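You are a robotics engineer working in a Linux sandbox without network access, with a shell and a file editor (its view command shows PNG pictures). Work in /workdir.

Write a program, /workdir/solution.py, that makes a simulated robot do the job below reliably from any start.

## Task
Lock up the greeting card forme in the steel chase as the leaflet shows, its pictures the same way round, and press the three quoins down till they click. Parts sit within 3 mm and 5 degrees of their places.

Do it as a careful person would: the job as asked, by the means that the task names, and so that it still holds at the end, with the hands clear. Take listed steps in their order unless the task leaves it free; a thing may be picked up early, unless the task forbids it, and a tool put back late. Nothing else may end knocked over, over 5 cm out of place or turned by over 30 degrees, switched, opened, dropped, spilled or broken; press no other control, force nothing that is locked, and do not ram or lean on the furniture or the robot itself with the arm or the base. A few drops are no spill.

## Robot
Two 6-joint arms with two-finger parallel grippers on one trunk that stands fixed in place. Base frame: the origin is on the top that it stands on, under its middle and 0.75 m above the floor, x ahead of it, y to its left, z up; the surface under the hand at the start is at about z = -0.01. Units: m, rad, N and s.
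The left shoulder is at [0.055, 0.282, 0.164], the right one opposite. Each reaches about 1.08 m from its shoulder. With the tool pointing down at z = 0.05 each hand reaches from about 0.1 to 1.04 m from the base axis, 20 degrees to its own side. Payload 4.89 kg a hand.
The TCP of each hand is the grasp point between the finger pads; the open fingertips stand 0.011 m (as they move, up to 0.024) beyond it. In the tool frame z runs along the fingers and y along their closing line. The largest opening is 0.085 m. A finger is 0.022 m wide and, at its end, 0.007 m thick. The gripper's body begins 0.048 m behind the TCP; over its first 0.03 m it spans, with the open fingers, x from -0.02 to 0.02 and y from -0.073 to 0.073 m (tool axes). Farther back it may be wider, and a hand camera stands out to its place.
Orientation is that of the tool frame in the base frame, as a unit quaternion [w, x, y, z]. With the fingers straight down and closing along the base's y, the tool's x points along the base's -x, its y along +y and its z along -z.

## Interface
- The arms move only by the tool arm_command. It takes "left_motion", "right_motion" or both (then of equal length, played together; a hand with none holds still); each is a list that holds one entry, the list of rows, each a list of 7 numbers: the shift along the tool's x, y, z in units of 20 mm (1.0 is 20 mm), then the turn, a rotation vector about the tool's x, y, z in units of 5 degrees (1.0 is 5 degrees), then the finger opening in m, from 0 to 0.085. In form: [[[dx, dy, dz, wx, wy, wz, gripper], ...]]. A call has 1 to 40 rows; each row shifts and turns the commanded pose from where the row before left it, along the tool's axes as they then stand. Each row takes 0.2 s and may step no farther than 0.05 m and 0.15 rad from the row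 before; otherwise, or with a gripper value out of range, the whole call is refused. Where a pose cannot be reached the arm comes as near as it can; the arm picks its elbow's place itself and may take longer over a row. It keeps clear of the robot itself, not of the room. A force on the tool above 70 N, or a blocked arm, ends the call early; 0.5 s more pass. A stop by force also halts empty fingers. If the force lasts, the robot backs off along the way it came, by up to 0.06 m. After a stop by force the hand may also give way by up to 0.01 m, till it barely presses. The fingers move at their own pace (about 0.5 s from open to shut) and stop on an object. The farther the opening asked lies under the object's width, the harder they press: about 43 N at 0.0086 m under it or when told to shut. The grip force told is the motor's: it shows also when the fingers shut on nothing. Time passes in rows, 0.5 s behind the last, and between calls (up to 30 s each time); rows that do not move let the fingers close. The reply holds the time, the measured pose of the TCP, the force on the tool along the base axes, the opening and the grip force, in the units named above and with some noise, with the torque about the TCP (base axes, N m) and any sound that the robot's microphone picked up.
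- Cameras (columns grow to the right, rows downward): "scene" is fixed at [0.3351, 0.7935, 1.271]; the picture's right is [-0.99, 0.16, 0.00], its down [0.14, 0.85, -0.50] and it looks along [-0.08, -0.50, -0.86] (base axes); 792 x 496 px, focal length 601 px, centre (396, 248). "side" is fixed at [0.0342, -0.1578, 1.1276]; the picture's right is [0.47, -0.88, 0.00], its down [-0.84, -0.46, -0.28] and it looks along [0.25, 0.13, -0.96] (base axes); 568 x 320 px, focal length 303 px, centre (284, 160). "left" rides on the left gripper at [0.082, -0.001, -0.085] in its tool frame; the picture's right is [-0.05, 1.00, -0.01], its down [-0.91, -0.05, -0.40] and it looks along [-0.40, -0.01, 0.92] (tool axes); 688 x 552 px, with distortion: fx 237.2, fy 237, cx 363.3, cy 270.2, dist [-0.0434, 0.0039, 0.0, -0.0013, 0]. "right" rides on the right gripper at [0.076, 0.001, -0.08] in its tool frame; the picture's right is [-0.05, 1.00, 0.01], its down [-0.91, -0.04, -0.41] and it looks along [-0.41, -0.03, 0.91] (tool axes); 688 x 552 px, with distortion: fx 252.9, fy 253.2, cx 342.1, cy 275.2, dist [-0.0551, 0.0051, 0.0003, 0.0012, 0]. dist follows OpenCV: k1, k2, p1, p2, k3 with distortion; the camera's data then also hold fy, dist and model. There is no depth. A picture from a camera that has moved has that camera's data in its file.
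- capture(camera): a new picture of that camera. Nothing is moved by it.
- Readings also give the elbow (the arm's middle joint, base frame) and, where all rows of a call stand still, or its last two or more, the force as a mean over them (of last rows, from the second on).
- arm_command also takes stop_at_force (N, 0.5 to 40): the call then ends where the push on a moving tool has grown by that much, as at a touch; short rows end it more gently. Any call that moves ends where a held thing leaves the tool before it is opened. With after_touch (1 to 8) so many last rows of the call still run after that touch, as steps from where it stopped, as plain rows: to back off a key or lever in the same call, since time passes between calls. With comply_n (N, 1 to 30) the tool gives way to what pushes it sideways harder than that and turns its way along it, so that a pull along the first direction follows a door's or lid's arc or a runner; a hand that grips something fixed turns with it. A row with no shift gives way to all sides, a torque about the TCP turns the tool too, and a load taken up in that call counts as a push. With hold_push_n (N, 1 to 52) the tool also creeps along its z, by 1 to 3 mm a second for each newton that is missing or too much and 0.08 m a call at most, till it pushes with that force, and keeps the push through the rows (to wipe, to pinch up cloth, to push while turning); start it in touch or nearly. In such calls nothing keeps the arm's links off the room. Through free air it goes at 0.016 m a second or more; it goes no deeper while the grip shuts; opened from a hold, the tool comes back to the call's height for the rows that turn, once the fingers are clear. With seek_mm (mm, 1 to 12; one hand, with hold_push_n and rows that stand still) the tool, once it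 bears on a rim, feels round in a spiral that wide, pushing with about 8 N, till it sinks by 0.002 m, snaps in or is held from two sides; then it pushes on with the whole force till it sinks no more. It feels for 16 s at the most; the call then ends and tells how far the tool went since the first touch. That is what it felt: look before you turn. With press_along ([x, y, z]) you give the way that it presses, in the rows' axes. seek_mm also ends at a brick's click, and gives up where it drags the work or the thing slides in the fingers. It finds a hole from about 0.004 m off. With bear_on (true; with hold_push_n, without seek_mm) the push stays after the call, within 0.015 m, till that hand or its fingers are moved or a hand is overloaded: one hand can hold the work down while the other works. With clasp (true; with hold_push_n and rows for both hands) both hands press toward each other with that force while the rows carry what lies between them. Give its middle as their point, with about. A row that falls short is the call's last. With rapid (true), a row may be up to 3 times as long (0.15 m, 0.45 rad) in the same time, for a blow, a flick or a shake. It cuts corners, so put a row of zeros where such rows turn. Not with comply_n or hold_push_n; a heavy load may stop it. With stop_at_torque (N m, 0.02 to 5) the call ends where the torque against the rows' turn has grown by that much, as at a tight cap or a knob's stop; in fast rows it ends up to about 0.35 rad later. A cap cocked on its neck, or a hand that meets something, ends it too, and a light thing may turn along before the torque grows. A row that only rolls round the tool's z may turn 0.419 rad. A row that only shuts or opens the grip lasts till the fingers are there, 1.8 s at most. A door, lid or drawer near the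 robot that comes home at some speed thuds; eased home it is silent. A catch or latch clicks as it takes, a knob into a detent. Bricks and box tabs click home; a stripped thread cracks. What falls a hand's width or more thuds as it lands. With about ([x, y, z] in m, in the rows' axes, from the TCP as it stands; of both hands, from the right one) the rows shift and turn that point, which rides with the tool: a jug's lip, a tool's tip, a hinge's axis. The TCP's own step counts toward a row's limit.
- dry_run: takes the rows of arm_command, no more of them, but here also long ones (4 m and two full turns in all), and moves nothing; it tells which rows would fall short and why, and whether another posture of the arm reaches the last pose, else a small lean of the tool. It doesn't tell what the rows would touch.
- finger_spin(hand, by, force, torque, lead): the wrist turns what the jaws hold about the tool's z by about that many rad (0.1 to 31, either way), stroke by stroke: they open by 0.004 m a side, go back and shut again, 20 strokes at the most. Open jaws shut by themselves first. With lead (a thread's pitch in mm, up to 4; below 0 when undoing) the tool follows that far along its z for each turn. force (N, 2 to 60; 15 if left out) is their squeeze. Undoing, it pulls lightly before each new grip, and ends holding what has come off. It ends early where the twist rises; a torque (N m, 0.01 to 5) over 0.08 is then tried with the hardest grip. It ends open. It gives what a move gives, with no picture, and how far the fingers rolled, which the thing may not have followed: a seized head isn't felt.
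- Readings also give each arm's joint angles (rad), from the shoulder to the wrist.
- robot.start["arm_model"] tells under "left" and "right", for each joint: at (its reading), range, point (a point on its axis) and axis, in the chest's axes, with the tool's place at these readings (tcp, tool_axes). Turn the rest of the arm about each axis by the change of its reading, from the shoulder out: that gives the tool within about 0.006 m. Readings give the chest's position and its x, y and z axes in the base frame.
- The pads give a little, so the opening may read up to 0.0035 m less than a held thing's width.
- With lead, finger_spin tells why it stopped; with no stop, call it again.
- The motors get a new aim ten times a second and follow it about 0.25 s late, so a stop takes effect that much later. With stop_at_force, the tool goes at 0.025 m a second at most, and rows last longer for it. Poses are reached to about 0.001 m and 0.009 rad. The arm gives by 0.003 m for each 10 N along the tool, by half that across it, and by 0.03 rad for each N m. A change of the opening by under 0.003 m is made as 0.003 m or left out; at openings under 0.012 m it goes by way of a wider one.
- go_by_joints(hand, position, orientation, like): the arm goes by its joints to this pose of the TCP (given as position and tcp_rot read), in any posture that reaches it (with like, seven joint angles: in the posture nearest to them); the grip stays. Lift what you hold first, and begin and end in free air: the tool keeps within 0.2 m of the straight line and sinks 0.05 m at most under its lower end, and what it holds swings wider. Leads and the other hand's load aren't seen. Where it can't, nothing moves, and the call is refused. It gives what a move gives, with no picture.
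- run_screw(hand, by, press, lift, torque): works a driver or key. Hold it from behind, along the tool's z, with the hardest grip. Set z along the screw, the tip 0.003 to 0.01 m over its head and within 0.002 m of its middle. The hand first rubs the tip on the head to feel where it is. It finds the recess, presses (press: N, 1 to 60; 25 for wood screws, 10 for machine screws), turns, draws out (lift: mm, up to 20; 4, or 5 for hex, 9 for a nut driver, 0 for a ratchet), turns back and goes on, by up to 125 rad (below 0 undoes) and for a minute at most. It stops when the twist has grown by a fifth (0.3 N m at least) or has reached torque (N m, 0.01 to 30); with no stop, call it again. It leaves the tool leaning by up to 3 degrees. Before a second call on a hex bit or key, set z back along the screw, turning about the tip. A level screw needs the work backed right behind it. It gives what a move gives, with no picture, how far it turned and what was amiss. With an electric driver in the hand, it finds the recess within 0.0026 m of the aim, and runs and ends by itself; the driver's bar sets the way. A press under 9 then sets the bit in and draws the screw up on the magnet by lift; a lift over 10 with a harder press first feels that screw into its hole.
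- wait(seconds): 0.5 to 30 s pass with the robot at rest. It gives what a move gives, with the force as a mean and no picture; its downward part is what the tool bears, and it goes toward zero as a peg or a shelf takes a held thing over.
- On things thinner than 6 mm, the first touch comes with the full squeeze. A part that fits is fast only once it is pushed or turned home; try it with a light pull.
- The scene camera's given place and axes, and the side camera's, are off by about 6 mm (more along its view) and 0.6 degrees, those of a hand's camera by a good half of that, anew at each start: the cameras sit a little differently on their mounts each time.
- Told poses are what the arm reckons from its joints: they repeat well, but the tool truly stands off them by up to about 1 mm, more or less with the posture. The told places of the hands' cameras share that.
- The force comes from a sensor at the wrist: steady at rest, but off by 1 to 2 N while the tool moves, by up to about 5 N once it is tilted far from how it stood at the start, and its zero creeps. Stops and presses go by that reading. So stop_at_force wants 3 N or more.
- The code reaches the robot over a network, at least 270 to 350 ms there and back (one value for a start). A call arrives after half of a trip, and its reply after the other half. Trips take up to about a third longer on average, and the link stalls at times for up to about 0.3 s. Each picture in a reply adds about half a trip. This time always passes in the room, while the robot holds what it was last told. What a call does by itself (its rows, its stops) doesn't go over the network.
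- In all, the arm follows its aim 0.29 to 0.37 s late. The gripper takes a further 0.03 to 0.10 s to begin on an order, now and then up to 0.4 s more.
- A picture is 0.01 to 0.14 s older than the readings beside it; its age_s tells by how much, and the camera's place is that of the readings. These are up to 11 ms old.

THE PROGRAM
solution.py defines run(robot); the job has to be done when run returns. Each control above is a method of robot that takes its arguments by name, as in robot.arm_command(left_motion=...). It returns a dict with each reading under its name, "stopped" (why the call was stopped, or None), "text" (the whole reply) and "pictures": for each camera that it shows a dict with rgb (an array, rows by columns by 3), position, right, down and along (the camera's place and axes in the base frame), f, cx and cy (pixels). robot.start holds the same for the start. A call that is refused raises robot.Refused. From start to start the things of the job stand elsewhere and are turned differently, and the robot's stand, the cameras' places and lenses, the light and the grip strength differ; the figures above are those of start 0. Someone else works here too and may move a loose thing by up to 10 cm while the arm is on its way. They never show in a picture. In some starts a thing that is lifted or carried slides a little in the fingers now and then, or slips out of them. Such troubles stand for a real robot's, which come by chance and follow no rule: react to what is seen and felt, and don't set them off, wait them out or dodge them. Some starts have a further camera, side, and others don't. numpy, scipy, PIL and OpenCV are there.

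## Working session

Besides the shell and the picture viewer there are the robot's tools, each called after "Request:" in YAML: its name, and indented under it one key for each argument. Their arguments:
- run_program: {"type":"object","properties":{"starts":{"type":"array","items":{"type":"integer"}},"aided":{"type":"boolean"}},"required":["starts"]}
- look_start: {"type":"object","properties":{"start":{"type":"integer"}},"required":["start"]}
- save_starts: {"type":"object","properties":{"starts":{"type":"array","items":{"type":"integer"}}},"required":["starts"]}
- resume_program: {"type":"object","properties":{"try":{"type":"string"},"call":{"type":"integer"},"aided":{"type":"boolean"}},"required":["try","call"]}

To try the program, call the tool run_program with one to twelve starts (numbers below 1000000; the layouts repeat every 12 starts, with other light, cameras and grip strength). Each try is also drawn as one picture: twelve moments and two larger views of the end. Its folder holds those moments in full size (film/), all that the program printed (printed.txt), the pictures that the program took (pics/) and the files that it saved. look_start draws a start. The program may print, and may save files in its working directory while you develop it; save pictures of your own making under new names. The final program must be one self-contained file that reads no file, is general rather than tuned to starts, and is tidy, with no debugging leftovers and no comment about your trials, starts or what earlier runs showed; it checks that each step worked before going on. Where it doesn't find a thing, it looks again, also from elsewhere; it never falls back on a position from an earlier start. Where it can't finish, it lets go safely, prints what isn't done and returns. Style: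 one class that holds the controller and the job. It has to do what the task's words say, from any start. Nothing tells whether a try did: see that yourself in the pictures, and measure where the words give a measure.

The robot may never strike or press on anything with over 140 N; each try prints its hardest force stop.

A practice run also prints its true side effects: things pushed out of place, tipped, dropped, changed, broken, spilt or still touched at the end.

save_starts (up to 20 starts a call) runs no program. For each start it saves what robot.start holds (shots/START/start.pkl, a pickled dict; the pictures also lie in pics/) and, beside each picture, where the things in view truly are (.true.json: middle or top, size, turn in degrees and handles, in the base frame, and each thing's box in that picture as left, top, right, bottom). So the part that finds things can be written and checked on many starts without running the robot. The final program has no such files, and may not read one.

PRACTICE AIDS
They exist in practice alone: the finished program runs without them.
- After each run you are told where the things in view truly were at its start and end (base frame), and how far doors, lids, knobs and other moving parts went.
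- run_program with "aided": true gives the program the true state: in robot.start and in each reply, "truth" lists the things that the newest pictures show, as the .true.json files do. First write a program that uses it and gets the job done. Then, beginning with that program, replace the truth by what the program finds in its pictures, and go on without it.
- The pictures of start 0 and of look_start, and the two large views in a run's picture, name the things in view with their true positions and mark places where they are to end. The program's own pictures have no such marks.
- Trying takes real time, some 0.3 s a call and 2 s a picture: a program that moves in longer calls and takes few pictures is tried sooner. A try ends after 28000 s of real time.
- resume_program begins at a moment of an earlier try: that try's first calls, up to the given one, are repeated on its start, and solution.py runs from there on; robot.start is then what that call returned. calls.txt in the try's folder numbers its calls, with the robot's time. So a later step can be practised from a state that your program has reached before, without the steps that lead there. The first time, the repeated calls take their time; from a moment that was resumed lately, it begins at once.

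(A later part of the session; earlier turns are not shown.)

```bash
cd /workdir && cat dev/p7_job.py
```

```text
# ---------------------------------------------------------------- the job

CAMERA = np.array([0.08, 0.0, -0.083])
TABLE_ROOM = (-0.16, -0.36, 0), (0.2, 0.36, 0)
HARDEST_PRESS = 55  # N
LONGEST_THOUGHT = 300  # s for one move
MOST_MOVES = 15  # for one part
PARKS = [np.array([swing, 0.5, 0.68, 0, 0, 0]) for swing in (2.0, 2.8, 1.2, 0.4)]


class Compositor:
    """Drives the robot and locks up the forme. One hand works while the other is parked."""

    def __init__(self, robot):
        self.robot = robot
        self.readings = dict(robot.start)
        self.aims = {hand: self.pose(hand) for hand in HANDS}
        self.openings = dict.fromkeys(HANDS, OPEN)
        self.hand = HANDS[0]
        self.rng = np.random.default_rng(0)
        self.chases = {}
        self.fixtures = [make_box([0.86, 0, 0], np.eye(3), [1.0, 0.9, 0.58])]
        self.loose, self.placed, self.phantoms = [], [], []
        self.barred = []
        self.held = None
        self.lost_at = np.array([0.3, 0.0, 0.0])
        self.jaw_errors = [0.0]
        self.clicks = 0
        self.searches_left = 3
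        self.deadline = np.inf

    # ------------------------------------------------------------ what is known

    @property
    def chase(self):
        """The chase as the working hand measures it."""
        return self.chases[self.hand]

    @property
    def level(self):
        """Height of the table."""
        return self.chase.centre[2] - BED_THICKNESS if self.hand in self.chases else 0.0

    def pose(self, hand=None):
        w, x, y, z = self.readings[(hand or self.hand) + "_tcp_rot"]
        return (np.array(self.readings[(hand or self.hand) + "_position"], float),
                Rotation.from_quat([x, y, z, w]).as_matrix())

    def stance(self, hand):
        return stance_of(hand, *self.pose(hand))

    def reading(self, name):
        return np.array(self.readings[f"{self.hand}_{name}"], float)

    def listen(self, reply):
        """Counts the quoins that are heard to click in, less those that pop out again; returns the reply."""
        heard = str(reply.get("heard"))
        self.clicks += heard.count("snap") + heard.count("click") - heard.count("pop")
        return reply

    def things(self, but=None):
        """All that is known to stand on the table."""
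        frame = chase_boxes(self.chase) if self.hand in self.chases else []
        return [box for box in self.loose + self.placed + self.fixtures + frame if box is not but]

    def neighbours(self, part):
        return [box for box in self.things(part) if box_distance(box, part.centre) < 0.2]

    def strays(self):
        """The loose parts that reach into the chase."""
        inside = make_box(self.chase.centre, turn(2, self.chase.yaw), [*BED * self.chase.scale, 1])
        return [part for part in self.loose if least_distance([inside], on_box(part, edge_shares(part.size)[0])) < 0]

    def rooms(self, hand, stances, opening=OPEN, park=None, among=None):
        """Room to spare in each stance: in the joints, toward the robot, the table and things, and for the load.

        The arm keeps above all that lies on the table, unless it is to reach down among some boxes.
        """
        arm = arm_balls(hand, stances, opening)
        other = all_balls(arm_balls(OTHER[hand], (self.stance(OTHER[hand]) if park is None else park)[None], OPEN))
        balls, rooms = all_balls(arm), np.ones((6, len(stances)))
        joints, robot, table, things, load_robot, load_table = rooms
        joints[~arm.allowed] = -np.inf
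        robot[:] = np.minimum(own_gap(arm), gap(balls, other)) - 0.025
        if among is None:
            balls, floor = balls[:, 10:], self.level + 0.036
            among = self.fixtures + [part for part in self.loose if part.centre[2] > self.level + 0.016]
            if self.held:
                load = carried(self.held.balls, arm.position, arm.axes)
                gaps = [gap(load, links) for links in (arm.root, arm.forearm, other, MAST)]
                load_robot[:] = np.min([*gaps, collar_gap(load) - 0.012], 0) - 0.035
                load_table[:] = lowest(load) - self.level - 0.07
                balls = np.concatenate([balls, load], 1)
        else:
            balls, floor = balls[:, 10:-4], self.level + 0.006
        table[:] = np.minimum(lowest(balls) - floor, lowest(arm.wrist) - self.level - 0.055)
        hopeful = np.minimum(robot, table) > -0.03
        things[hopeful] = least_distance(among, balls[hopeful]) - 0.007
        return rooms

    def slack(self, *arguments):
        """The least of these rooms."""
        return self.rooms(*arguments).min(0)

    def plan_route(self, goal, slope):
        """A free route for the working hand, or None. Room that its ends lack has to be won back at a slope."""
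        opening = self.held.grip.width if self.held else max(self.openings[self.hand], self.reading("opening"))
        ends = np.array([self.stance(self.hand), goal])
        at_ends = self.rooms(self.hand, ends, opening)[:, None] - 0.002

        def is_free(stances):
            needed = (at_ends + slope * norm((stances[:, None] - ends) * STANCE_WEIGHT)).min(-1)
            return (self.rooms(self.hand, stances, opening) >= np.minimum(0, needed)).all(0)

        return find_route(*ends, is_free, self.rng)

    # ------------------------------------------------------------ moving

    def follow(self, poses, rest=0, **options):
        """Moves the working hand through these poses; returns why it was stopped, or None."""
        position, axes = self.aims[self.hand]
        opening = float(self.openings[self.hand])
        rows = []
        for next_position, next_axes in poses:
            shift, spin = next_position - position, to_rotvec(axes.T @ next_axes)
            count = max(1, int(np.ceil(max(norm(shift) / 0.049, norm(spin) / 0.147))))
            for row in range(count):
                local = shift @ axes @ from_rotvec(spin * row / count)
                rows.append([*(local / count / 0.02).tolist(), *(np.degrees(spin) / count / 5).tolist(), opening])
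            position, axes = next_position, next_axes
        rows += [[0.0] * 6 + [opening]] * rest
        self.aims[self.hand] = position, axes
        for first in range(0, len(rows), 40):
            reply = self.robot.arm_command(**{self.hand + "_motion": [rows[first:first + 40]]}, **options)
            self.readings = dict(self.listen(reply))
            if self.held and self.reading("opening") < self.held.grip.width - 6 * MM:
                self.held, self.lost_at = None, self.pose()[0]
            if reply["stopped"]:
                reached, turned = self.pose()
                self.aims[self.hand] = reached, axes if norm(to_rotvec(axes.T @ turned)) < 0.02 else turned
                return reply["stopped"]
        return None

    def settle(self, position, axes, tolerance=MM):
        """Takes out what is left between the measured pose and this one, in free air."""
        for _ in range(3):
            reached, turned = self.pose()
            if norm(reached - position) < tolerance and norm(to_rotvec(axes.T @ turned)) < 0.012:
                break
            self.aims[self.hand] = reached, turned
            if self.follow([(position, axes)], rest=1):
                return False
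        return norm(self.pose()[0] - position) < max(0.004, tolerance)

    def travel(self, goal, tolerance=0.003):
        """Takes the working hand to a stance along a free route; tells whether it got there.

        A stance that proves out of reach is barred from the next plans.
        """
        hand = self.hand
        for slope in (0.3, 0.15, 0.0):
            route = self.plan_route(goal, slope)
            if route is None:
                continue
            poses = []
            for a, b in zip(route, route[1:]):
                positions, axes = pose_of(hand, np.linspace(a, b, 21))
                rows = max(norm(np.diff(positions, axis=0)).max() / (0.03 if self.held else 0.047),
                           norm(to_rotvec(np.swapaxes(axes[1:], 1, 2) @ axes[:-1])).max() / 0.14)
                poses += zip(*pose_of(hand, np.linspace(a, b, int(20 * rows) + 2)[1:]))
                poses.append(poses[-1])
            self.aims[hand] = self.pose()
            stopped = self.follow(poses[:-1])
            if stopped and "blocked" not in stopped:
                return False
            if norm(self.pose()[0] - poses[-1][0]) < 0.02 and self.settle(*poses[-1], tolerance):
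                return True
        self.barred.append((hand, goal))
        return False

    def shift(self, vector):
        position, axes = self.aims[self.hand]
        return self.follow([(position + vector, axes)])

    def feel(self, direction, free, farthest, force=5):
        """Goes along a direction till the hand touches, slowly once the free way is behind it."""
        position, axes = self.aims[self.hand]
        free = max(0.0, free)
        ways = np.r_[np.linspace(0, free, int(free / 0.004) + 2)[1:],
                     np.linspace(free, farthest, int(np.ceil((farthest - free) / MM)) + 1)[1:]]
        return self.follow([(position + way * direction, axes) for way in ways], stop_at_force=force)

    def set_fingers(self, opening):
        self.openings[self.hand] = min(OPEN, opening)
        self.follow([], rest=2)

    def take_over(self, hand, park=PARKS[0]):
        """Parks the other hand and makes this one the working hand."""
        before = self.chases.get(self.hand)
        self.hand = OTHER[hand]
        if norm(self.stance(self.hand) - park) > 0.05:
            self.travel(park, 0.02)
        self.hand = hand
        for part in self.placed:
            between_hands = turn(2, self.chase.yaw - before.yaw)
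            part.centre = self.chase.centre + between_hands @ (part.centre - before.centre)
            part.axes = between_hands @ part.axes

    # ------------------------------------------------------------ looking

    def snap(self):
        """A view from the working hand's camera."""
        hand = self.hand
        view = make_view(self.listen(self.robot.capture(camera=hand))["pictures"][hand])
        own, other = (arm_balls(side, self.stance(side)[None], OPEN) for side in (hand, OTHER[hand]))
        mask_robot(view, *self.pose(), self.reading("opening"),
                   np.vstack([MAST, FLANGES, own.root[0], all_balls(other)[0]]))
        if hand in self.chases:
            mount_camera(view, self.chase.mount)
        image, seen = plan_picture(view, plan_grid(np.array([0.25, 0, self.level]), (0.24, 0.56), 0.008))
        view.white = np.median(image[seen] if seen.sum() > 100 else view.image[view.clear > 0], 0) + np.float32(0.002)
        return view

    def look_at(self, point, distance, heading=None, lean=0.0):
        """A view of a point from about this distance, heading and lean, or None if there is no way."""
        options = np.array(list(itertools.product(np.radians(np.arange(-180, 180, 15)),
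                                                  (0, -0.25, 0.25, -0.5, 0.5, -0.7, 0.7), (0, 0.04, 0.09))))
        axes = tool_axes((heading or 0.0) + options[:, 0], lean + options[:, 1])
        stances = stance_of(self.hand, point - axes[..., 2] * (distance + options[:, 2:]) - axes @ CAMERA, axes)
        cost = abs(options) @ [0 if heading is None else 1, 2, 6]
        cost += 0.3 * norm((stances - self.stance(self.hand)) * STANCE_WEIGHT)
        free = np.flatnonzero(self.slack(self.hand, stances) > 0.004)
        self.openings[self.hand] = OPEN
        for index in free[np.argsort(cost[free])][:3]:
            if self.travel(stances[index], 0.02):
                return self.snap()
        return None

    def note(self, view):
        """Brings the list of loose parts up to date with a view."""
        fixed = self.fixtures + self.placed + self.phantoms + chase_boxes(self.chase)
        confirmed = []
        for part in self.loose:
            sight = view.position - part.centre
            if part.fallen or norm(sight[:2]) > 1.4 * sight[2]:
                continue
            seen = fit_near(view, part, fixed + [other for other in self.loose if other is not part])
            if seen.sight > 0.6 and seen.score > 0.6:
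                confirmed.append(seen)
                if norm(sight) / seen.sight ** 2 < max(0.3, part.range):
                    vars(part).update(vars(seen), range=norm(sight), view=view)
            if seen.sight > 0.8:
                part.trust = min(max(0.6, part.trust), part.trust + seen.score - 0.6)
        sure = [part for part in confirmed if part.score > 0.8]
        for part in spot_parts(view, KINDS, self.chase.scale, self.level, fixed, sure):
            rivals = [other for other in self.loose
                      if min(box_distance(other, part.centre), box_distance(part, other.centre)) < 0.003]
            if part.score > 0.7 and part.sight > 0.75 and all(
                    part.score > other.score + 0.03 and not other.fallen for other in rivals):
                self.forget(*rivals)
                self.loose.append(loose_part(part, part.score - 0.6, view))
        self.forget(*[part for part in self.loose if part.trust < 0])

    def is_loose(self, part):
        return any(part is other for other in self.loose)

    def forget(self, *parts):
        self.loose = [part for part in self.loose if not any(part is other for other in parts)]

    def calibrate(self):
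        """Measures the chase and the working hand's camera against each other; returns the views."""
        side = SIDE[self.hand]
        for x, y in ((0.28, 0.12), (0.28, -0.1), (0.4, 0.2), (0.2, 0.25)):
            overview = self.look_at(np.array([x, y * side, 0]), 0.42, 0.0)
            rough = overview and spot_chase([overview])
            if not rough or rough.score < 0.12:
                continue
            views = [self.look_at(rough.centre + turn(2, rough.yaw) @ [x, y * side, 0], distance,
                                  rough.yaw + heading * side, lean)
                     for x, y, distance, heading, lean in (
                         (0.0, -0.04, 0.22, 1.2, 0), (-0.04, 0.08, 0.19, 0, 0), (-0.04, -0.08, 0.19, 0, 0),
                         (0.0, 0.08, 0.2, -1.57, 0.35), (0.06, 0.06, 0.2, -1.57, -0.2), (0.04, 0.0, 0.19, -3.0, 0))]
            views = [overview] + [view for view in views if view]
            chase = fit_chase(views, rough, 0.02)
            self.openings[self.hand] = 0.016
            above = stance_of(self.hand, chase.centre + 0.065 * UP, tool_axes(chase.yaw - 1.57 * side))
            if len(views) < 4 or chase.score < 0.8 or not self.travel(above):
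                continue
            drop = self.pose()[0][2] - tip_length(0.016) - chase.centre[2]
            touched = self.feel(-UP, drop - 0.004, drop + 0.004, 4)
            chase.centre[2] = self.pose()[0][2] - tip_length(0.016)
            self.shift(LIFT)
            if touched:
                self.chases[self.hand] = fit_chase(views, chase, 1e-6)
                return views
        raise RuntimeError("the chase was not found")

    def survey(self):
        """Finds the chase, the leaflet and the loose parts with both hands' cameras."""
        for self.hand in HANDS:
            self.shift(UP * max(0.0, 0.36 - self.pose()[0][2]))
        views, room = [], []
        for hand in HANDS:
            side = SIDE[hand]
            self.take_over(hand)
            fresh = self.calibrate()
            leaflet = find_leaflet(fresh[:1], self.chase)
            if leaflet and not room:
                axes = turn(2, self.chase.yaw)
                self.fixtures = room = [leaflet, make_box(self.chase.centre + 0.98 * axes[:, 0], axes, [1, 4, 4])]
            fresh += [self.look_at(np.array([x, y * side, 0]), distance, heading * side) for x, y, distance, heading in
                      ((0.16, -0.18, 0.33, -2.5), (0.52, 0.38, 0.4, 0.4), (0.28, 0.42, 0.36, 1.3))]
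            for view in filter(None, fresh):
                self.note(view)
                views.append(view)
        if not room:
            raise RuntimeError("the leaflet was not found")
        self.fixtures = room + find_cartons(views, self.level, room[:1] + self.loose)

    def count(self, kind):
        return sum(part.kind is kind for part in self.loose + self.placed)

    def locate(self, views, kind, point, half, guess=None, decoys=()):
        """The likeliest pose of a part round a point, in whatever way it lies."""
        known = [box for box in [*self.things(guess), *decoys] if box_distance(box, point) < 0.3 and box.size.max() < 0.3]
        grid = plan_grid(np.r_[point[:2], self.level], (half, half), MM)
        return recognise(views, kind, kind.size * self.chase.scale, grid, known + ground_boxes(self.chase)[1:],
                         guess, self.rng)

    def examine(self, part):
        """Looks at a loose part from all sides to see how it lies; tells whether it is there."""
        box, kind = standing(part), part.kind
        views = [self.look_at(part.centre, 0.15 + box.size[2], yaw_of(box) + quarter * np.pi / 2, lean)
                 for quarter, lean in enumerate((0, -0.55, -0.55, -0.55, -0.55))]
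        views = [view for view in views if view]
        seen = len(views) > 1 and self.locate(views, kind, part.centre, 0.05 + part.size.max(), part)
        if not seen or seen.evidence < 0.27 or seen.colour < 0.4 or seen.face < (0.42 if kind.ways == 1 else 0.2):
            self.forget(part)
            return False
        if kind.face is None:
            same = min(seen.axes @ like_turns(part.size), key=lambda axes: abs(axes - part.axes).sum())
            part.gauged &= abs(same - part.axes).max() < 0.4
            seen.axes = same if part.gauged else rolled_away(seen, self.lost_at)
        vars(part).update(vars(seen), fallen=True, examined=True)
        return True

    def look_round(self, spot, kind, wanted):
        """Looks for parts round a spot, and for fallen ones of a kind till so many of that kind are known."""
        point, heading = np.r_[spot[:2], self.level], self.rng.uniform(-np.pi, np.pi)
        views = [self.look_at(point, 0.25, heading + 2.1 * third, lean) for third, lean in enumerate((0, -0.35, -0.35))]
        views = [view for view in views if view]
        before, decoys = list(self.loose), []
        for view in views:
            self.note(view)
        for part in [part for part in self.loose if not any(part is other for other in before)]:
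            part.trust = 1.0
            self.examine(part)
        while len(views) > 1 and self.count(kind) < wanted and len(decoys) < 3:
            part = self.locate(views, kind, point, 0.16, decoys=decoys + self.phantoms)
            if part.evidence < 0.24 or part.colour < 0.35:
                break
            self.loose.append(loose_part(part, trust=1.0))
            self.examine(self.loose[-1])
            decoys.append(part)

    def search(self, kind):
        """Looks round where a part was lost, and then all over the table, till none of its kind is missing."""
        wanted = sum(row[0] is kind for row in FORME)
        spots = sorted(itertools.product((0.08, 0.28, 0.48), (-0.55, -0.33, -0.11, 0.11, 0.33, 0.55)),
                       key=lambda spot: norm(spot - self.lost_at[:2]))
        for number, spot in enumerate([self.lost_at] * 2 + spots):
            if self.count(kind) >= wanted:
                return
            if number:
                self.take_over(HANDS[int(spot[1] < 0)])
            self.look_round(spot, kind, wanted)

    # ------------------------------------------------------------ planning

    def place_of(self, index):
        """The box where a part of the forme belongs."""
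        kind, from_left, from_top = FORME[index]
        axes = turn(2, self.chase.yaw)
        local = np.r_[BED / 2 - np.array([from_top, from_left]) * MM, kind.size[2] / 2]
        return make_box(self.chase.centre + axes @ local * self.chase.scale, axes,
                        kind.size * self.chase.scale, kind=kind)

    def reachable(self, hand, positions, axes, opening, park, boxes, asides=0.0):
        """Which tool poses the hand can sink into from above."""
        below, above = stance_of(hand, positions, axes), stance_of(hand, positions + LIFT + asides, axes)
        free = self.slack(hand, below, opening, park, boxes) > 0
        free[free] = self.slack(hand, above[free], opening, park, boxes) > 0
        for side, stance in self.barred:
            free &= (side != hand) | (norm((above - stance) * STANCE_WEIGHT) > 0.04)
        return free

    def picks(self, part, grips, boxes):
        """Plans to take a part by one of these grips, the surest first."""
        if time.process_time() > self.deadline:
            raise RuntimeError(f"no way was found to move the {part.kind.name}")
        if not grips:
            return
        positions, axes, asides = map(np.array, zip(*((*tool_at(part, grip), grip.aside) for grip in grips)))
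        spans = np.round([abs(grip.axes[:, 1]) @ np.minimum(part.size, max(0.04, grip.width)) for grip in grips], 4)
        near = [box for box in boxes if box_distance(box, part.centre) < 0.15] + ground_boxes(self.chase)
        cost, openings = np.full(len(grips), np.inf), spans.copy()
        for span in set(spans):
            index = np.flatnonzero(spans == span)
            for spare in (0.007, 0.012, 0.02):
                fingers = carried(finger_points(min(OPEN, span + spare)), positions[index], axes[index])
                index = index[least_distance(near, fingers) > 1.5 * MM]
                cost[index] = [grips[i].cost + 0.01 / spare for i in index]
                openings[index] = min(OPEN, span + spare)
        for park in PARKS:
            plans = []
            for hand, opening in itertools.product(HANDS, set(openings[cost < np.inf])):
                index = np.flatnonzero((openings == opening) & (cost < np.inf))
                free = self.reachable(hand, positions[index], axes[index], opening, park, boxes, asides[index])
                plans += [Record(cost=cost[i] + 0.5 * (hand != self.hand), hand=hand, park=park, grip=grips[i],
                                 opening=opening, position=positions[i], axes=axes[i]) for i in index[free]]
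            yield from sorted(plans, key=lambda plan: plan.cost)

    def plan_landing(self, plan, berth, boxes):
        """Where to set a part down in the chase so that the fingers and the arm have room; or None."""
        for angle in np.linspace(0, 2 * np.pi, berth.kind.ways, endpoint=False):
            landing = landing_at(berth, plan.grip, angle)
            position, axes = tool_at(landing, plan.grip)
            if landing.room > berth.room and self.reachable(
                    plan.hand, position[None], axes[None], plan.grip.width + 0.005, plan.park, boxes)[0]:
                return landing
        return None

    def plan_rest(self, plan, part, berth, boxes):
        """A roomy spot on the table to set a part down on, from where it can be taken on to a berth."""
        flat, count = swung(part, plan.grip), 1500
        box = standing(flat)
        spots = self.chase.centre + self.rng.uniform(*TABLE_ROOM, (count, 3)) @ turn(2, self.chase.yaw).T
        spots[:, 2] = self.level + box.size[2] / 2
        yaws = self.rng.uniform(-np.pi, np.pi, count)
        rim = carried(on_box(box, waist_shares(box.size)) - box.centre, spots, turn(2, yaws))
        room = least_distance(boxes + PLATES + ground_boxes(self.chase)[1:], rim - UP * box.size[2] / 2)
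        cost = (0.5 * norm(spots - part.centre) + abs(spots[:, 0] - 0.33) + 0.02 * abs(yaws)
                - 8 * np.minimum(room, 0.05))
        order = np.array([i for i in np.argsort(cost) if room[i] > 0.028], int)
        axes = turn(2, yaws[order]) @ flat.axes
        free = self.reachable(plan.hand, spots[order] + axes @ plan.grip.position, axes @ plan.grip.axes,
                              plan.opening, plan.park, boxes)
        for spot, turned in zip(spots[order][free][:8], axes[free]):
            landing = make_box(spot, turned, part.size, kind=part.kind)
            if not berth or self.plan_step(landing, berth, boxes):
                return landing
        return None

    def plan_step(self, part, berth, boxes):
        """A move that takes an upright part into the chase, or turns a fallen one; or None."""
        upright = not turns_left(part)
        for plan in self.picks(part, placing_grips(part) if upright else turning_grips(part), boxes):
            plan.into_chase = upright
            plan.landing = (self.plan_landing(plan, berth, boxes) if upright
                            else self.plan_rest(plan, part, berth, boxes))
            if plan.landing:
                return plan
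        return None

    def plan_move(self, part, place):
        """The next step toward a place or, failing either, a move to a better spot; or None."""
        boxes = self.things(part)
        berth = place and make_berth(place, self.placed + chase_boxes(self.chase))
        plan = berth and standing(part).axes[2, 2] > 0.997 and self.plan_step(part, berth, boxes)
        if plan:
            return plan
        for grips in fallback_grips(part, self.neighbours(part)):
            for plan in itertools.islice(self.picks(part, grips, boxes), 6):
                plan.into_chase, plan.landing = False, self.plan_rest(plan, part, berth, boxes)
                if plan.landing:
                    return plan
        return None

    def plan_drag(self, part):
        """A short free way along which a part comes to lie where it can be gripped; or else any way."""
        box = standing(part)
        rim = on_box(box, waist_shares(box.size) - 0.3 * UP)
        room = min(0.0, least_distance(self.neighbours(part), rim)) - 0.5 * MM
        ways = turn(2, yaw_of(box) + self.rng.permutation(8) * np.pi / 4)[..., 0]
        for length, way in itertools.product((0.005, 0.009, 0.013, 0.02, 0.035, 0.06), ways):
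            moved = make_box(part.centre + length * way, part.axes, part.size, kind=part.kind)
            swept = rim + np.linspace(0, length, 8)[:, None, None] * way
            if least_distance(self.neighbours(part), swept).min() > room and next(
                    self.picks(moved, carrying_grips(moved), self.things(part)), None):
                return (length + MM) * way
        return 0.015 * ways[0]
```

```bash
cd /workdir && cat dev/p8_work.py
```

```text
    # ------------------------------------------------------------ handling

    def hold(self, part, grip):
        """Notes that the working hand holds a part by this grip."""
        radius = part.size.min() / 2
        spans = [np.linspace(radius - half, half - radius, int(half / radius + 0.9)) for half in part.size / 2]
        centres = (np.array(list(itertools.product(*spans))) - grip.position) @ grip.axes
        self.held = Record(part=part, grip=grip, balls=np.c_[centres, np.full(len(centres), radius)])

    def let_go(self, spare, rise):
        """Opens the fingers a little and draws them up."""
        self.set_fingers(self.reading("opening") + spare)
        self.held = None
        self.shift(rise)

    def look_closely(self, part, plan):
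        """Measures a loose part from nearby; tells whether it is still there."""
        if part.fallen:
            return part.examined or self.examine(part)
        above = stance_of(self.hand, plan.position + 0.065 * UP, plan.axes)
        self.openings[self.hand] = OPEN
        for attempt in range(3):
            if attempt == 0 and self.slack(self.hand, above[None])[0] > 0 and self.travel(above):
                view = self.snap()
            else:
                view = self.look_at(part.centre, 0.17, self.rng.uniform(-np.pi, np.pi) if attempt else None)
            if view:
                self.note(view)
                if not self.is_loose(part):
                    return False
                if part.view is view:
                    return part.score > 0.86 or self.examine(part)
        return self.examine(part)

    def pick(self, part, plan):
        """Grips a loose part and lifts it; tells whether it is held."""
        rise = rise_over(part) + plan.grip.aside
        self.openings[self.hand] = plan.opening
        for other in self.loose:
            other.examined = False
        above = stance_of(self.hand, plan.position + rise, plan.axes)
        if not self.travel(above, MM):
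            return False
        touched = self.feel(-rise / norm(rise), norm(rise) - MM, norm(rise), 7)
        if touched or norm(self.pose()[0] - plan.position) > 4 * MM:
            if part.fallen:
                self.barred.append((self.hand, above))
            part.fallen = True
            self.shift(rise)
            return False
        self.set_fingers(plan.grip.width - 0.009)
        excess = self.reading("opening") - plan.grip.width - np.median(self.jaw_errors)
        if_rolled = standing(part).size[2] - plan.grip.width
        rolled = abs(if_rolled) > MM and abs(excess - if_rolled) < min(abs(excess), MM)
        if rolled or not -4.5 * MM < excess < 1.5 * MM:
            if rolled:
                part.axes = part.axes @ from_rotvec(np.pi / 2 * np.round(np.cross(plan.grip.axes[:, 1], part.axes[2])))
                part.axes = rolled_away(part, self.lost_at)
            elif part.fallen:
                self.barred.append((self.hand, above))
            part.fallen |= bool(excess > -6 * MM)
            part.misses += excess <= -6 * MM
            part.gauged = rolled
            self.let_go(max(4 * MM, plan.opening - self.reading("opening")), rise)
            return False
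        self.jaw_errors.append(self.reading("opening") - plan.grip.width)
        self.forget(part)
        self.hold(part, plan.grip)
        shares = np.linspace(0, 1, 8)[1:, None] ** 1.5
        ways = (LIFT + plan.grip.aside) * shares + way_from_foot(part) * np.minimum(1, 4 * shares)
        self.follow([(plan.position + way, plan.axes) for way in ways])
        return bool(self.held)

    def lower(self, landing):
        """Brings the held part down on a landing; returns by how much it stays above, or None."""
        if not self.held:
            return None
        position, axes = tool_at(landing, self.held.grip)
        arrived = self.travel(stance_of(self.hand, position + LIFT, axes), MM)
        if not self.held or not arrived:
            return None
        self.feel(-UP, LIFT[2] - (0.022 if landing.kind.name in QUOINS else 0.004), LIFT[2] + 0.006, 6)
        return self.pose()[0][2] - position[2] if self.held else None

    def find_slot(self, landing):
        """Tries the held quoin a little to either side till it sinks into its slot; tells whether it did."""
        position, axes = tool_at(landing, self.held.grip)
        across = landing.axes[:, np.argmin(landing.size[:2])]
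        for step in (0, 1, -1, 2, -2, 3, -3, 4, -4, 5, -5):
            if step:
                reached = self.pose()[0] + 0.004 * UP
                aside = position + 0.7 * MM * step * across + UP * (reached - position)
                self.follow([(reached, axes), (reached, axes), (aside, axes)], rest=1)
                self.feel(-UP, 0, aside[2] - position[2] + 0.002, 6)
            if 4 * MM < self.pose()[0][2] - position[2] < 13 * MM:
                self.feel(-UP, 0, self.pose()[0][2] - position[2] + 0.004, 12)
            if not self.held or self.pose()[0][2] - position[2] < 10 * MM:
                return bool(self.held)
        return False

    def set_down(self, part, plan):
        """Sets the held part down as planned, or else aside; returns it as it then lies, or None if it fell."""
        short = self.lower(plan.landing)
        if short is not None and plan.into_chase and part.kind.name in QUOINS:
            down = self.find_slot(plan.landing)
        else:
            down = short is not None and short < 12 * MM
        if self.held and not down:
            self.shift(LIFT)
            plan.into_chase, plan.landing = False, self.plan_rest(plan, part, None, self.things()) or part
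            if self.lower(plan.landing) is None and self.held:
                raise RuntimeError(f"there is no way to set the {part.kind.name} down")
        if not self.held:
            self.shift(LIFT)
            return None
        self.let_go(4 * MM if plan.into_chase else plan.opening - plan.grip.width, rise_over(plan.landing))
        vars(part).update(centre=plan.landing.centre, axes=plan.landing.axes, range=np.inf)
        part.fallen = part.gauged = turns_left(part) > 0
        return part

    def push(self, part, place, axis):
        """Pushes a part toward the top (axis 0) or left wall (axis 1) with one fingertip till it bears."""
        ahead, across = place.axes[:, axis], place.axes[:, 1 - axis]
        skew = abs(wrap(yaw_of(part) - yaw_of(place), np.pi / 2))
        way = max(0.0, (place.centre - part.centre) @ ahead)
        lead = 2.5 * MM + 0.012 * skew
        boxes = self.neighbours(part)
        options = []
        for side, aside, height in itertools.product((-1, 1), np.arange(-8, 9, 2) * MM, np.array([7, 10, 12, 14]) * MM):
            axes = from_rotvec(0.28 * np.cross(ahead, UP)) @ tool_axes(np.arctan2(ahead[1], ahead[0]) + side * np.pi / 2)
            tip = part.centre - ahead * (place.size[axis] / 2 + lead) + across * aside + UP * (height - part.size[2] / 2)
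            position = tip - axes @ [0, -np.sign(axes[:, 1] @ ahead) * OPEN / 2, tip_length(OPEN)]
            room = least_distance(boxes, carried(finger_points(OPEN), np.linspace(position, position + way * ahead, 4), axes))
            options.append((abs(aside) + height + 10 * max(0, 2 * MM - room.min()), position, axes))
        for hand in (self.hand, OTHER[self.hand]):
            last = self.stance(hand)[5]
            park = None if hand == self.hand else PARKS[0]
            for _, position, axes in sorted(options, key=lambda o: o[0] + 0.3 * MM * abs(stance_of(hand, *o[1:])[5] - last))[:6]:
                if not self.reachable(hand, position[None], axes[None], OPEN, park, self.things(part))[0]:
                    continue
                if hand != self.hand:
                    self.take_over(hand)
                self.openings[hand] = OPEN
                if not self.travel(stance_of(hand, position + 0.03 * UP, axes), MM):
                    return False
                bears = not self.feel(-UP, 0.029, 0.03, 4) and self.feel(ahead, lead + way - 0.002, lead + way + 0.007, 8)
                moved = (self.pose()[0] - position) @ ahead - lead
                part.centre = part.centre + ahead * max(0.0, moved)
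                back = self.aims[hand][0] - 2.5 * MM * ahead * (moved > -MM)
                self.follow([(back, axes), (back, axes), (back + LIFT, axes)])
                return bool(bears)
        return False

    def touch_top(self, part):
        """Sets the shut fingertips on the middle of a part; returns by how much it stands higher than thought.

        Where no hand can reach it, the answer is minus infinity.
        """
        box = standing(part)
        top = on_box(box, UP / 2)
        options = np.array(list(itertools.product((0, -0.3, 0.3, -0.6), np.array([0, 4, 2, 6, 1, 3, 5, 7]) * np.pi / 4)))
        axes = tool_axes(yaw_of(box) + np.pi / 2 * np.argmax(box.size[:2]) + options[:, 1], options[:, 0])
        positions = top + UP * 0.011 * abs(np.sin(options[:, :1])) - axes[..., 2] * tip_length(0)
        for hand in (self.hand, OTHER[self.hand]):
            for index in np.flatnonzero(self.reachable(hand, positions, axes, 0.0, PARKS[0], self.things(part)))[:2]:
                self.take_over(hand)
                self.openings[hand] = 0.0
                if self.travel(stance_of(hand, positions[index] + 0.03 * UP, axes[index]), MM):
                    self.feel(-UP, 0.02, 0.036, 4)
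                    return self.pose()[0][2] - positions[index, 2]
        return -np.inf

    def drag(self, part):
        """Slides a part that cannot be gripped into the open, with the fingertips on its top."""
        way = self.plan_drag(part)
        if self.touch_top(part) > -4 * MM:
            self.shift(-2.5 * MM * UP)
            self.feel(way / norm(way), 0, norm(way) + MM, 20)
            part.centre = part.centre + way
        else:
            part.misses += 1
        self.shift(LIFT)
        part.fallen, part.examined = True, False

    def measure(self, part):
        """Looks down on a part in the chase and fits it anew; tells whether it stands there.

        An unmarked part that shows only faintly is felt for as well.
        """
        best, boxes = Record(score=0.0), self.neighbours(part)
        for attempt in range(3):
            view = self.look_at(part.centre, 0.16, self.rng.uniform(-np.pi, np.pi) if attempt else None)
            fits = [fit_near(view, part, boxes)] if view else []
            if view and attempt:
                fits += [fit for fit in spot_parts(view, [part.kind], self.chase.scale, self.chase.centre[2], boxes)
                         if min(fit.score, fit.sight) > 0.7 and norm(fit.centre - part.centre) < 0.04]
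            best = max([best] + fits, key=lambda fit: fit.score)
            if best.score > 0.5:
                break
        found = best.score > 0.5
        if not found and best.score > 0.3 and part.kind.face is None:
            found = abs(self.touch_top(best)) < 1.5 * MM
            self.shift(LIFT)
        if found:
            vars(part).update(vars(best))
        return found

    def seat(self, part, index):
        """Pushes a part that lies in the chase home; tells whether it is then seen at its place."""
        for attempt in range(5):
            if not self.measure(part):
                return False
            short, skew = self.misplacement(part, index)
            if part.kind.name in QUOINS or attempt == 4 or skew > 0.4:
                break
            if attempt and short.max() < 1.2 * MM and skew < 0.04:
                break
            for axis in np.argsort(-short):
                self.push(part, self.place_of(index), axis)
        return self.sits(part, index)

    def misplacement(self, part, index):
        """How far a part stays from its place toward the top and the left, and how far it is turned."""
        place = self.place_of(index)
        return ((place.centre - part.centre) @ place.axes[:, :2],
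                abs(wrap(yaw_of(part) - yaw_of(place), 2 * np.pi / part.kind.ways)))

    def sits(self, part, index, tolerance=2.8 * MM):
        short, skew = self.misplacement(part, index)
        return abs(short).max() < tolerance and skew < 0.08

    def press(self, quoin):
        """Presses a quoin with the shut fingers, slowly and ever harder, till it clicks; then eases off."""
        if abs(self.touch_top(quoin)) < 0.012:
            (top, axes), clicks = self.aims[self.hand], self.clicks
            for depths in np.arange(1, 61).reshape(-1, 4) * MM / 2:
                stopped = self.follow([(top - depth * UP, axes) for depth in depths])
                if stopped or self.clicks > clicks or self.reading("contact_force")[2] > HARDEST_PRESS:
                    break
            self.follow([(position, axes) for position in np.linspace(self.aims[self.hand][0], top + 3 * MM * UP, 12)])
            quoin.clicked |= self.clicks > clicks
        self.shift(LIFT)

    # ------------------------------------------------------------ the whole job

    def choose(self, index):
        """The loose part to move next and the place that it is bound for, or None if it is only in the way.

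        What the fingers have missed twice counts only as a last resort.
        """
        kind = FORME[index][0]
        self.phantoms += [part for part in self.loose if part.misses > 1]
        self.forget(*self.phantoms)
        while self.searches_left:
            self.search(kind)
            strays = sorted(self.strays(), key=lambda part: part.kind is kind)
            if strays and (strays[0].kind is not kind or len(strays) > 1):
                return strays[0], None
            parts = strays or [part for part in self.loose if part.kind is kind]
            if parts:
                return max(parts, key=lambda part: part.trust), self.place_of(index)
            self.phantoms = []
            self.searches_left -= 1
        raise RuntimeError(f"no {kind.name} was found within reach")

    def advance(self):
        """Brings the next part of the forme one move nearer to its place."""
        index = len(self.placed)
        part, place = self.choose(index)
        self.deadline = time.process_time() + LONGEST_THOUGHT
        plan = self.plan_move(part, place)
        if plan:
            self.take_over(plan.hand, plan.park)
        if not (self.look_closely(part, plan) if plan else part.examined or self.examine(part)):
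            self.lost_at = part.centre
            return
        plan = self.plan_move(part, place)
        if not plan:
            self.drag(part)
            return
        self.take_over(plan.hand, plan.park)
        clicks, into_chase, known = self.clicks, plan.into_chase, self.count(part.kind)
        if not self.pick(part, plan) or not self.set_down(part, plan):
            if self.count(part.kind) < known:
                self.look_round(self.lost_at, part.kind, known)
                if norm((self.lost_at - self.chase.centre)[:2]) < 0.16 and not self.strays():
                    self.tidy()
            return
        part.clicked = self.clicks > clicks
        if plan.into_chase and (self.seat(part, index) or part.clicked):
            self.placed.append(part)
            self.barred = []
            return
        part.fallen |= plan.into_chase
        part.trust = 1.0
        self.loose.append(part)
        if into_chase:
            self.tidy()
        if into_chase and not plan.into_chase:
            self.look_round(place.centre, part.kind, self.count(part.kind) + 1)

    def shifted(self, tolerance):
        """Looks over the forme; returns the numbers of the parts that are not seen at their places."""
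        across = turn(2, self.chase.yaw)[:, 1]
        views = [self.look_at(self.chase.centre + aside * across, 0.19) for aside in (-0.06, 0.0, 0.06)]
        numbers = []
        for index, part in enumerate(self.placed):
            fits = [fit_near(view, part, self.neighbours(part)) for view in views if view]
            if not any(fit.score > 0.5 and self.sits(fit, index, tolerance) for fit in fits):
                numbers += [] if self.measure(part) and self.sits(part, index, tolerance) else [index]
        return numbers

    def tidy(self):
        """Pushes home again what has shifted in the forme; a last part that stays amiss is taken anew."""
        amiss = [index for index in self.shifted(2.2 * MM) if not self.seat(self.placed[index], index)]
        while len(self.placed) - 1 in amiss and not self.placed[-1].clicked:
            self.loose.append(self.placed.pop())
            vars(self.loose[-1]).update(fallen=True, trust=2.0)

    def withdraw(self):
        """Sets down whatever is still held and parks both hands."""
        if self.held:
            height, rise = self.pose()[0][2] - self.level, rise_over(self.held.part)
            self.feel(-UP, height - 0.05, height, 6)
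            self.let_go(8 * MM, rise)
        self.openings = dict.fromkeys(HANDS, OPEN)
        for self.hand in (self.hand, OTHER[self.hand]):
            self.travel(PARKS[0], 0.02)

    def lock_up(self):
        """Does the job; returns what is left undone."""
        self.survey()
        moves = [0] * len(FORME)
        for count in (len(FORME) - 3, len(FORME)):
            while len(self.placed) < count:
                if moves[len(self.placed)] == MOST_MOVES:
                    raise RuntimeError(f"the {FORME[len(self.placed)][0].name} could not be placed")
                moves[len(self.placed)] += 1
                self.advance()
            if count < len(FORME):
                self.tidy()
        for _ in range(3):
            for quoin in sorted(self.placed[-3:], key=lambda quoin: quoin.clicked):
                if self.clicks < 3:
                    self.press(quoin)
        return (["a quoin has not clicked"] * (3 - self.clicks)
                + [f"a {FORME[index][0].name} is not seen at its place" for index in self.shifted(3 * MM)])

    def work(self):
        try:
            faults = self.lock_up()
        except (RuntimeError, self.robot.Refused) as error:
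            faults = [str(error), f"{len(FORME) - len(self.placed)} parts are not placed and the forme is not locked"]
        self.withdraw()
        print("Not done: " + "; ".join(faults) if faults else "The forme is locked up and all three quoins have clicked.")


def run(robot):
    Compositor(robot).work()
```

```bash
cd /workdir && cat dev/p0_head.py dev/p4_kinds.py dev/p6_plan.py
```

```text
"""Locks up the greeting card forme in the steel chase and presses the quoins home.

Lengths are in metres and angles in radians unless a name says otherwise.
"""
import itertools
import time
from types import SimpleNamespace as Record

import cv2
import numpy as np
from scipy import ndimage
from scipy.optimize import approx_fprime, least_squares
from scipy.spatial.transform import Rotation

MM = 0.001
HANDS = ("left", "right")
OTHER = {"left": "right", "right": "left"}
SIDE = {"left": 1.0, "right": -1.0}
OPEN = 0.085
UP = np.array([0.0, 0.0, 1.0])


# ---------------------------------------------------------------- geometry

def turn(axis, angle):
    """Rotation matrices about base axis 0, 1 or 2, for one angle or many."""
    angle = np.asarray(angle, float)
    i, j = (axis + 1) % 3, (axis + 2) % 3
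    out = np.zeros(angle.shape + (3, 3))
    out[..., axis, axis] = 1
    out[..., i, i] = out[..., j, j] = np.cos(angle)
    out[..., j, i] = np.sin(angle)
    out[..., i, j] = -np.sin(angle)
    return out


def from_rotvec(vector):
    return Rotation.from_rotvec(vector).as_matrix()


def to_rotvec(matrix):
    return Rotation.from_matrix(matrix).as_rotvec()


def wrap(angle, period=2 * np.pi):
    return (angle + period / 2) % period - period / 2


def norm(vectors):
    return np.linalg.norm(vectors, axis=-1)


def tool_axes(heading, lean=0.0):
    """Tool pointing down, its camera facing along heading; lean swings the tips that way."""
    return turn(2, heading) @ turn(1, -np.asarray(lean)) @ np.diag([-1.0, 1.0, -1.0])


def tip_length(opening):
    """How far the fingertips stand beyond the TCP at this opening."""
    return np.sqrt(0.0575 ** 2 - (min(opening, OPEN) / 2 - 0.0057) ** 2) - 0.033



def make_kind(name, size, hue, saturation, value, ways, picture=None, band=None):
    """A kind of part. Its size (mm) runs along the chase's axes; ways counts its like turns.

    The colour ranges are relative to the table. They hold within the band, in mm below the top.
    """
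    size = np.array(size, float)
    spots, face = plan_grid(np.zeros(3), size[:2] / 2 - 1.5, 1.0), None
    if picture == "strip":
        face = np.clip(np.where(size > 30, size / 2 - 3, 4)[:2] + 0.5 - abs(spots[..., :2]), 0, 1).prod(-1)
    elif picture:
        ink = np.float32([[".-+#".index(mark) for mark in row] for row in picture.split()]) / 3
        spots = plan_grid(np.zeros(3), np.minimum(size[:2] / 2 - 1.5, np.array(ink.shape) / [1, 2] + [0, 2]), 1.0)
        face = sample(ink, (np.array(ink.shape[::-1]) - 1) / 2 - spots[..., 1::-1] / [1, 2])
    return Record(name=name, size=size * MM, colour=np.float32([hue, saturation, value]), ways=ways,
                  face=face, spots=spots / size + UP / 2, band=0.5 - np.array(band or (0, size[2])) / size[2])


STICK = make_kind("long stick", (15.7, 167.4, 17), (22, 54), (0.25, 0.7), (0.3, 2), 2)
SIDE_STICK = make_kind("side stick", (119.6, 15.7, 17), (-12, 17), (0.2, 0.58), (0.15, 1), 2)
SPACER = make_kind("green spacer", (47.6, 15.7, 19), (125, 170), (0.3, 1), (0.1, 2), 2)
QUAD = make_kind("black quad", (23.7, 23.7, 19), (0, 360), (0, 0.25), (0, 0.4), 4)
RED_QUOIN = make_kind("red quoin", (27.5, 50, 19.2), (-14, 15), (0.42, 1), (0.4, 2.5), 2, "strip", (1.2, 19.2))
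BLUE_QUOIN = make_kind("blue quoin", (40, 27.5, 19.2), (205, 235), (0.38, 1), (0.2, 2.5), 2, "strip", (1.2, 19.2))
LANTERN_DIE = make_kind("lantern die", (47.6, 35.7, 23.3), (-6, 34), (0.2, 0.8), (0.2, 3), 1, LANTERN, (0, 4))
BIG_DIE = make_kind("big die", (47.6, 63.7, 23.3), (24, 62), (0.18, 0.8), (0.2, 3), 1, FORTUNE, (0, 4))
LONG_DIE = make_kind("long die", (23.7, 95.6, 23.3), (24, 62), (0.18, 0.8), (0.2, 3), 1, GREETING, (0, 4))
COIN_DIE = make_kind("coin die", (23.7, 23.7, 23.3), (0, 360), (0, 0.2), (0.1, 3), 4, COIN, (0, 0.5))
DIE_BODY = Record(colour=np.float32([(0, 360), (0, 0.2), (0.6, 9)]))
DIES = (LANTERN_DIE.name, BIG_DIE.name, LONG_DIE.name, COIN_DIE.name)
QUOINS = (RED_QUOIN.name, BLUE_QUOIN.name)

# The leaflet's order: each part with its middle in mm from the bed's left and top walls.
FORME = [(STICK, 84, 8),
         (LANTERN_DIE, 18, 40), (SPACER, 44, 40), (BIG_DIE, 84, 40), (SPACER, 124, 40), (LANTERN_DIE, 150, 40),
         (STICK, 84, 72),
         (QUAD, 12, 92), (LONG_DIE, 72, 92), (COIN_DIE, 132, 92), (QUAD, 156, 92),
         (STICK, 84, 112), (SIDE_STICK, 176, 60),
         (RED_QUOIN, 42, 134), (RED_QUOIN, 130, 134), (BLUE_QUOIN, 198, 60)]
KINDS = list({kind.name: kind for kind, _, _ in FORME}.values())


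# ---------------------------------------------------------------- grips
# A grip is the tool's position and axes in the frame of the part that it holds. The hand
# comes down to it from straight above, or else from as far aside as the grip says.

WIDEST = 0.072
LIFT = 0.045 * UP
STEEP = (0, -0.25, 0.25, -0.5, 0.5, -0.75, 0.75, -1.0)
SHALLOW = (6.5, 10.5, 13, 16.5, 20)
ASKEW = list(itertools.product((0, -0.4, 0.4), (0, -0.25, 0.25)))


def chase_boxes(chase):
    """The chase's four bars, its two bolted lugs and the pins that guide the quoins."""
    length, width = BED / 2
    rim = RIM_WIDTH / 2
    blocks = [((side * (length + rim), 0), (RIM_WIDTH, BED[1] + 2 * RIM_WIDTH), RIM_HEIGHT) for side in (-1, 1)]
    blocks += [((0, side * (width + rim)), (BED[0], RIM_WIDTH), RIM_HEIGHT) for side in (-1, 1)]
    blocks += [((0, side * (width + 26 * MM)), (30 * MM, 26 * MM), 5 * MM) for side in (-1, 1)]
    blocks += [((6.5 * MM - length, y * MM), (13 * MM, 3 * MM), 6 * MM) for y in (93, 35, 5, -53)]
    blocks += [((x * MM, 6.5 * MM - width), (3 * MM, 13 * MM), 6 * MM) for x in (38, -10)]
    axes = turn(2, chase.yaw)
    return [make_box(chase.centre + axes @ [*middle, (top - BED_THICKNESS) / 2] * chase.scale, axes,
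                     np.array([*size, top + BED_THICKNESS]) * chase.scale) for middle, size, top in blocks]


def ground_boxes(chase):
    """The table and the chase's bed."""
    return [make_box(chase.centre - UP * (BED_THICKNESS + 0.5), np.eye(3), [3, 3, 1]),
            make_box(chase.centre - UP * BED_THICKNESS / 2, turn(2, chase.yaw), [*BED * chase.scale, BED_THICKNESS])]


def least_distance(boxes, points):
    """Least distance of each set of points or balls from the boxes."""
    radii = points[..., 3:].sum(-1)
    least = np.ones(points.shape[:-2])
    for box in boxes:
        least = np.minimum(least, (box_distance(box, points[..., :3]) - radii).min(-1))
    return least


def corners_of(box):
    return on_box(box, SIGNS / 2)


def tool_at(part, grip):
    return part.centre + part.axes @ grip.position, part.axes @ grip.axes


def part_at(part, grip, position, axes):
    """The held part when the tool has this pose."""
    part_axes = axes @ grip.axes.T
    return make_box(position - part_axes @ grip.position, part_axes, part.size, kind=part.kind)


def standing(part):
    """The same box with its axes reordered so that the last one points up."""
    order = np.roll(np.arange(3), -1 - np.argmax(abs(part.axes[2])))
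    sign = np.sign(part.axes[2, order[2]])
    return make_box(part.centre, part.axes[:, order] * [1, sign, sign], part.size[order])


def rise_over(part):
    """The way up from a grip till the fingers are well clear of the part."""
    return LIFT + UP * max(0.0, standing(part).size[2] / 2 - 0.012)


def way_from_foot(part):
    """The shift that takes a part out from under the collar round the nearer arm's foot."""
    box = standing(part)
    foot = np.array([SHOULDER[0], np.copysign(SHOULDER[1], box.centre[1]), box.centre[2]])
    away = (on_box(box, np.clip((foot - box.centre) @ box.axes / box.size, -0.5, 0.5)) - foot) * (1 - UP)
    return away * max(0.0, 0.116 / max(norm(away), 0.05) - 1)


def turns_left(part):
    """How many quarter turns between the fingers it takes to set a part upright."""
    up = np.argmax(abs(part.axes[2]))
    if up == 2:
        return 0 if part.axes[2, 2] > 0 else 2
    return 1 if part.size[1 - up] < WIDEST else 2


def make_grip(part, tips, axes, width, cost, swing=0.0):
    """A grip from the fingertips' place and the tool's axes in the frame of the standing part."""
    into_part = part.axes.T @ standing(part).axes
    return Record(position=into_part @ (tips - axes[:, 2] * tip_length(width)), axes=into_part @ axes,
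                  width=width, cost=cost, swing=swing, aside=np.zeros(3))


def carrying_grips(part, leans=(0, -0.25, 0.25, -0.5, -0.75), heights_mm=(6.5, 8.5, 10.5), askew=((0, 0),),
                   inset=0.009):
    """Grips that carry a part as it lies, at least an inset from its ends.

    Askew are the twists and rolls that the jaws take out.
    """
    grips, size = [], standing(part).size
    for quarter, lean, offset, tips, (twist, roll) in itertools.product(
            range(4), leans, np.arange(-66, 67, 6) * MM, np.array(heights_mm) * MM, askew):
        length, width = size[quarter % 2], size[1 - quarter % 2]
        hold = size[2] - tips - max(0, abs(roll) * width / 2 - 2 * MM)
        if width > WIDEST or abs(offset) > max(0, length / 2 - inset) or hold < 5 * MM:
            continue
        frame = turn(2, quarter * np.pi / 2)
        height = max(tips, size[2] - 0.025) - size[2] / 2 + 0.006 * abs(np.sin(lean))
        cost = 4 * abs(lean) + 8 * abs(twist) + 8 * abs(roll) + 50 * abs(offset) + 150 * tips + 0.2 * (width > length)
        grips.append(make_grip(part, frame @ [offset, 0, height], frame @ turn(0, roll) @ tool_axes(twist, lean),
                               width, cost))
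    return grips


def placing_grips(part):
    """Grips that take an upright part into the chase; a quoin's slot leaves room only at its ends."""
    return [grip for grip in carrying_grips(part) if part.kind.name not in QUOINS or grip.width == part.size.max()]


def sidelong_grips(part, boxes):
    """Grips that the hand comes to low down from aside, where no box lies in its way or the part's."""
    grips, box = [], standing(part)
    rim = on_box(box, waist_shares(box.size) - 0.4 * UP)
    for grip, run in itertools.product(carrying_grips(part, STEEP, (6.5,), inset=0.004), (-0.08, 0.08)):
        position, axes = tool_at(part, grip)
        aside = run * np.cross(axes[:, 1], UP)
        points = np.vstack([rim, carried(finger_points(grip.width + 0.02), position, axes)])
        if least_distance(boxes, points + np.linspace(0.1, 0.6, 6)[:, None, None] * (LIFT + aside)).min() > MM:
            grips.append(Record(**{**vars(grip), "aside": aside}))
    return grips


def fallback_grips(part, boxes):
    """Sets of grips that get a part out of an awkward spot, the plainest first."""
    yield carrying_grips(part)
    yield sidelong_grips(part, boxes)
    yield carrying_grips(part, STEEP, SHALLOW)
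    yield carrying_grips(part, STEEP, SHALLOW, ASKEW)


def turning_grips(part):
    """Slanting grips whose swing by a quarter turn brings a fallen part nearer to upright."""
    grips, size = [], standing(part).size
    for quarter, lean in itertools.product(range(4), (-0.87, 0.7, -1.0, 0.57)):
        length, width = size[quarter % 2], size[1 - quarter % 2]
        ahead = min(5 * MM, length / 2 - 0.011 * np.cos(lean) - 3 * MM) * np.sign(lean)
        down = min(5 * MM, size[2] / 2 - 0.011 * abs(np.sin(lean)) - 3 * MM)
        grips.append(make_grip(part, turn(2, quarter * np.pi / 2) @ [ahead, 0, -down],
                               tool_axes(quarter * np.pi / 2, lean), width, 10 * width, np.sign(lean) * np.pi / 2))
    return [grip for grip in grips if grip.width < WIDEST and turns_left(swung(part, grip)) < turns_left(part)]


def swung(part, grip):
    """A part as it lies flat after the swing of a grip."""
    axes = flattened(part.axes[None])[0] @ from_rotvec(grip.swing * grip.axes[:, 1])
    return make_box(part.centre, axes, part.size, kind=part.kind)


def make_berth(place, boxes):
    """A place with the spots from which its part can be pushed home, and the room to ask for the fingers."""
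    berth = Record(**vars(place), backs=np.zeros((1, 3)), room=-2 * MM,
                   near=[box for box in boxes if box_distance(box, place.centre) < 0.15])
    if place.kind.name not in QUOINS:
        backs = np.array(list(itertools.product(range(5, 40, 2), range(5, 40, 2), [0]))) * MM
        rim = np.vstack([on_box(place, waist_shares(place.size) - 0.4 * UP),
                         place.centre + 2 * MM * UP - (place.axes * (place.size / 2 + 0.012)).T[:2]])
        berth.backs = backs[least_distance(berth.near, rim - (backs @ place.axes.T)[:, None]) > 1.5 * MM]
    if not len(berth.backs):
        raise RuntimeError(f"there is no room in the chase for the {place.kind.name}")
    for grip in placing_grips(place):
        if berth.room < MM:
            berth.room = np.clip(landing_at(berth, grip).room - 0.7 * MM, berth.room, MM)
    return berth


def landing_at(berth, grip, angle=0.0):
    """The part, turned by an angle, on the spot that suits a grip best, with the room that the fingers have."""
    landing = make_box(berth.centre, turn(2, angle) @ berth.axes, berth.size, kind=berth.kind)
    position, axes = tool_at(landing, grip)
    fingers = carried(finger_points(grip.width + 0.004), position - berth.backs @ berth.axes.T, axes)
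    room = least_distance(berth.near, fingers[:, :len(fingers[0]) * 7 // 9])
    best = np.argmin(berth.backs.sum(1) + 12 * np.maximum(0, 3 * MM - room))
    landing.centre, landing.room = berth.centre - berth.axes @ berth.backs[best], room[best]
    return landing


def waist_shares(size):
    """Shares of points all round a box at half its height, a few millimetres apart."""
    corners = np.c_[CORNERS, np.zeros(4)]
    return np.vstack([np.linspace(a, b, int(norm((b - a) * size) / 0.004) + 2)
                      for a, b in zip(corners, np.roll(corners, -1, 0))])


def yaw_of(box):
    return np.arctan2(box.axes[1, 0], box.axes[0, 0])
```

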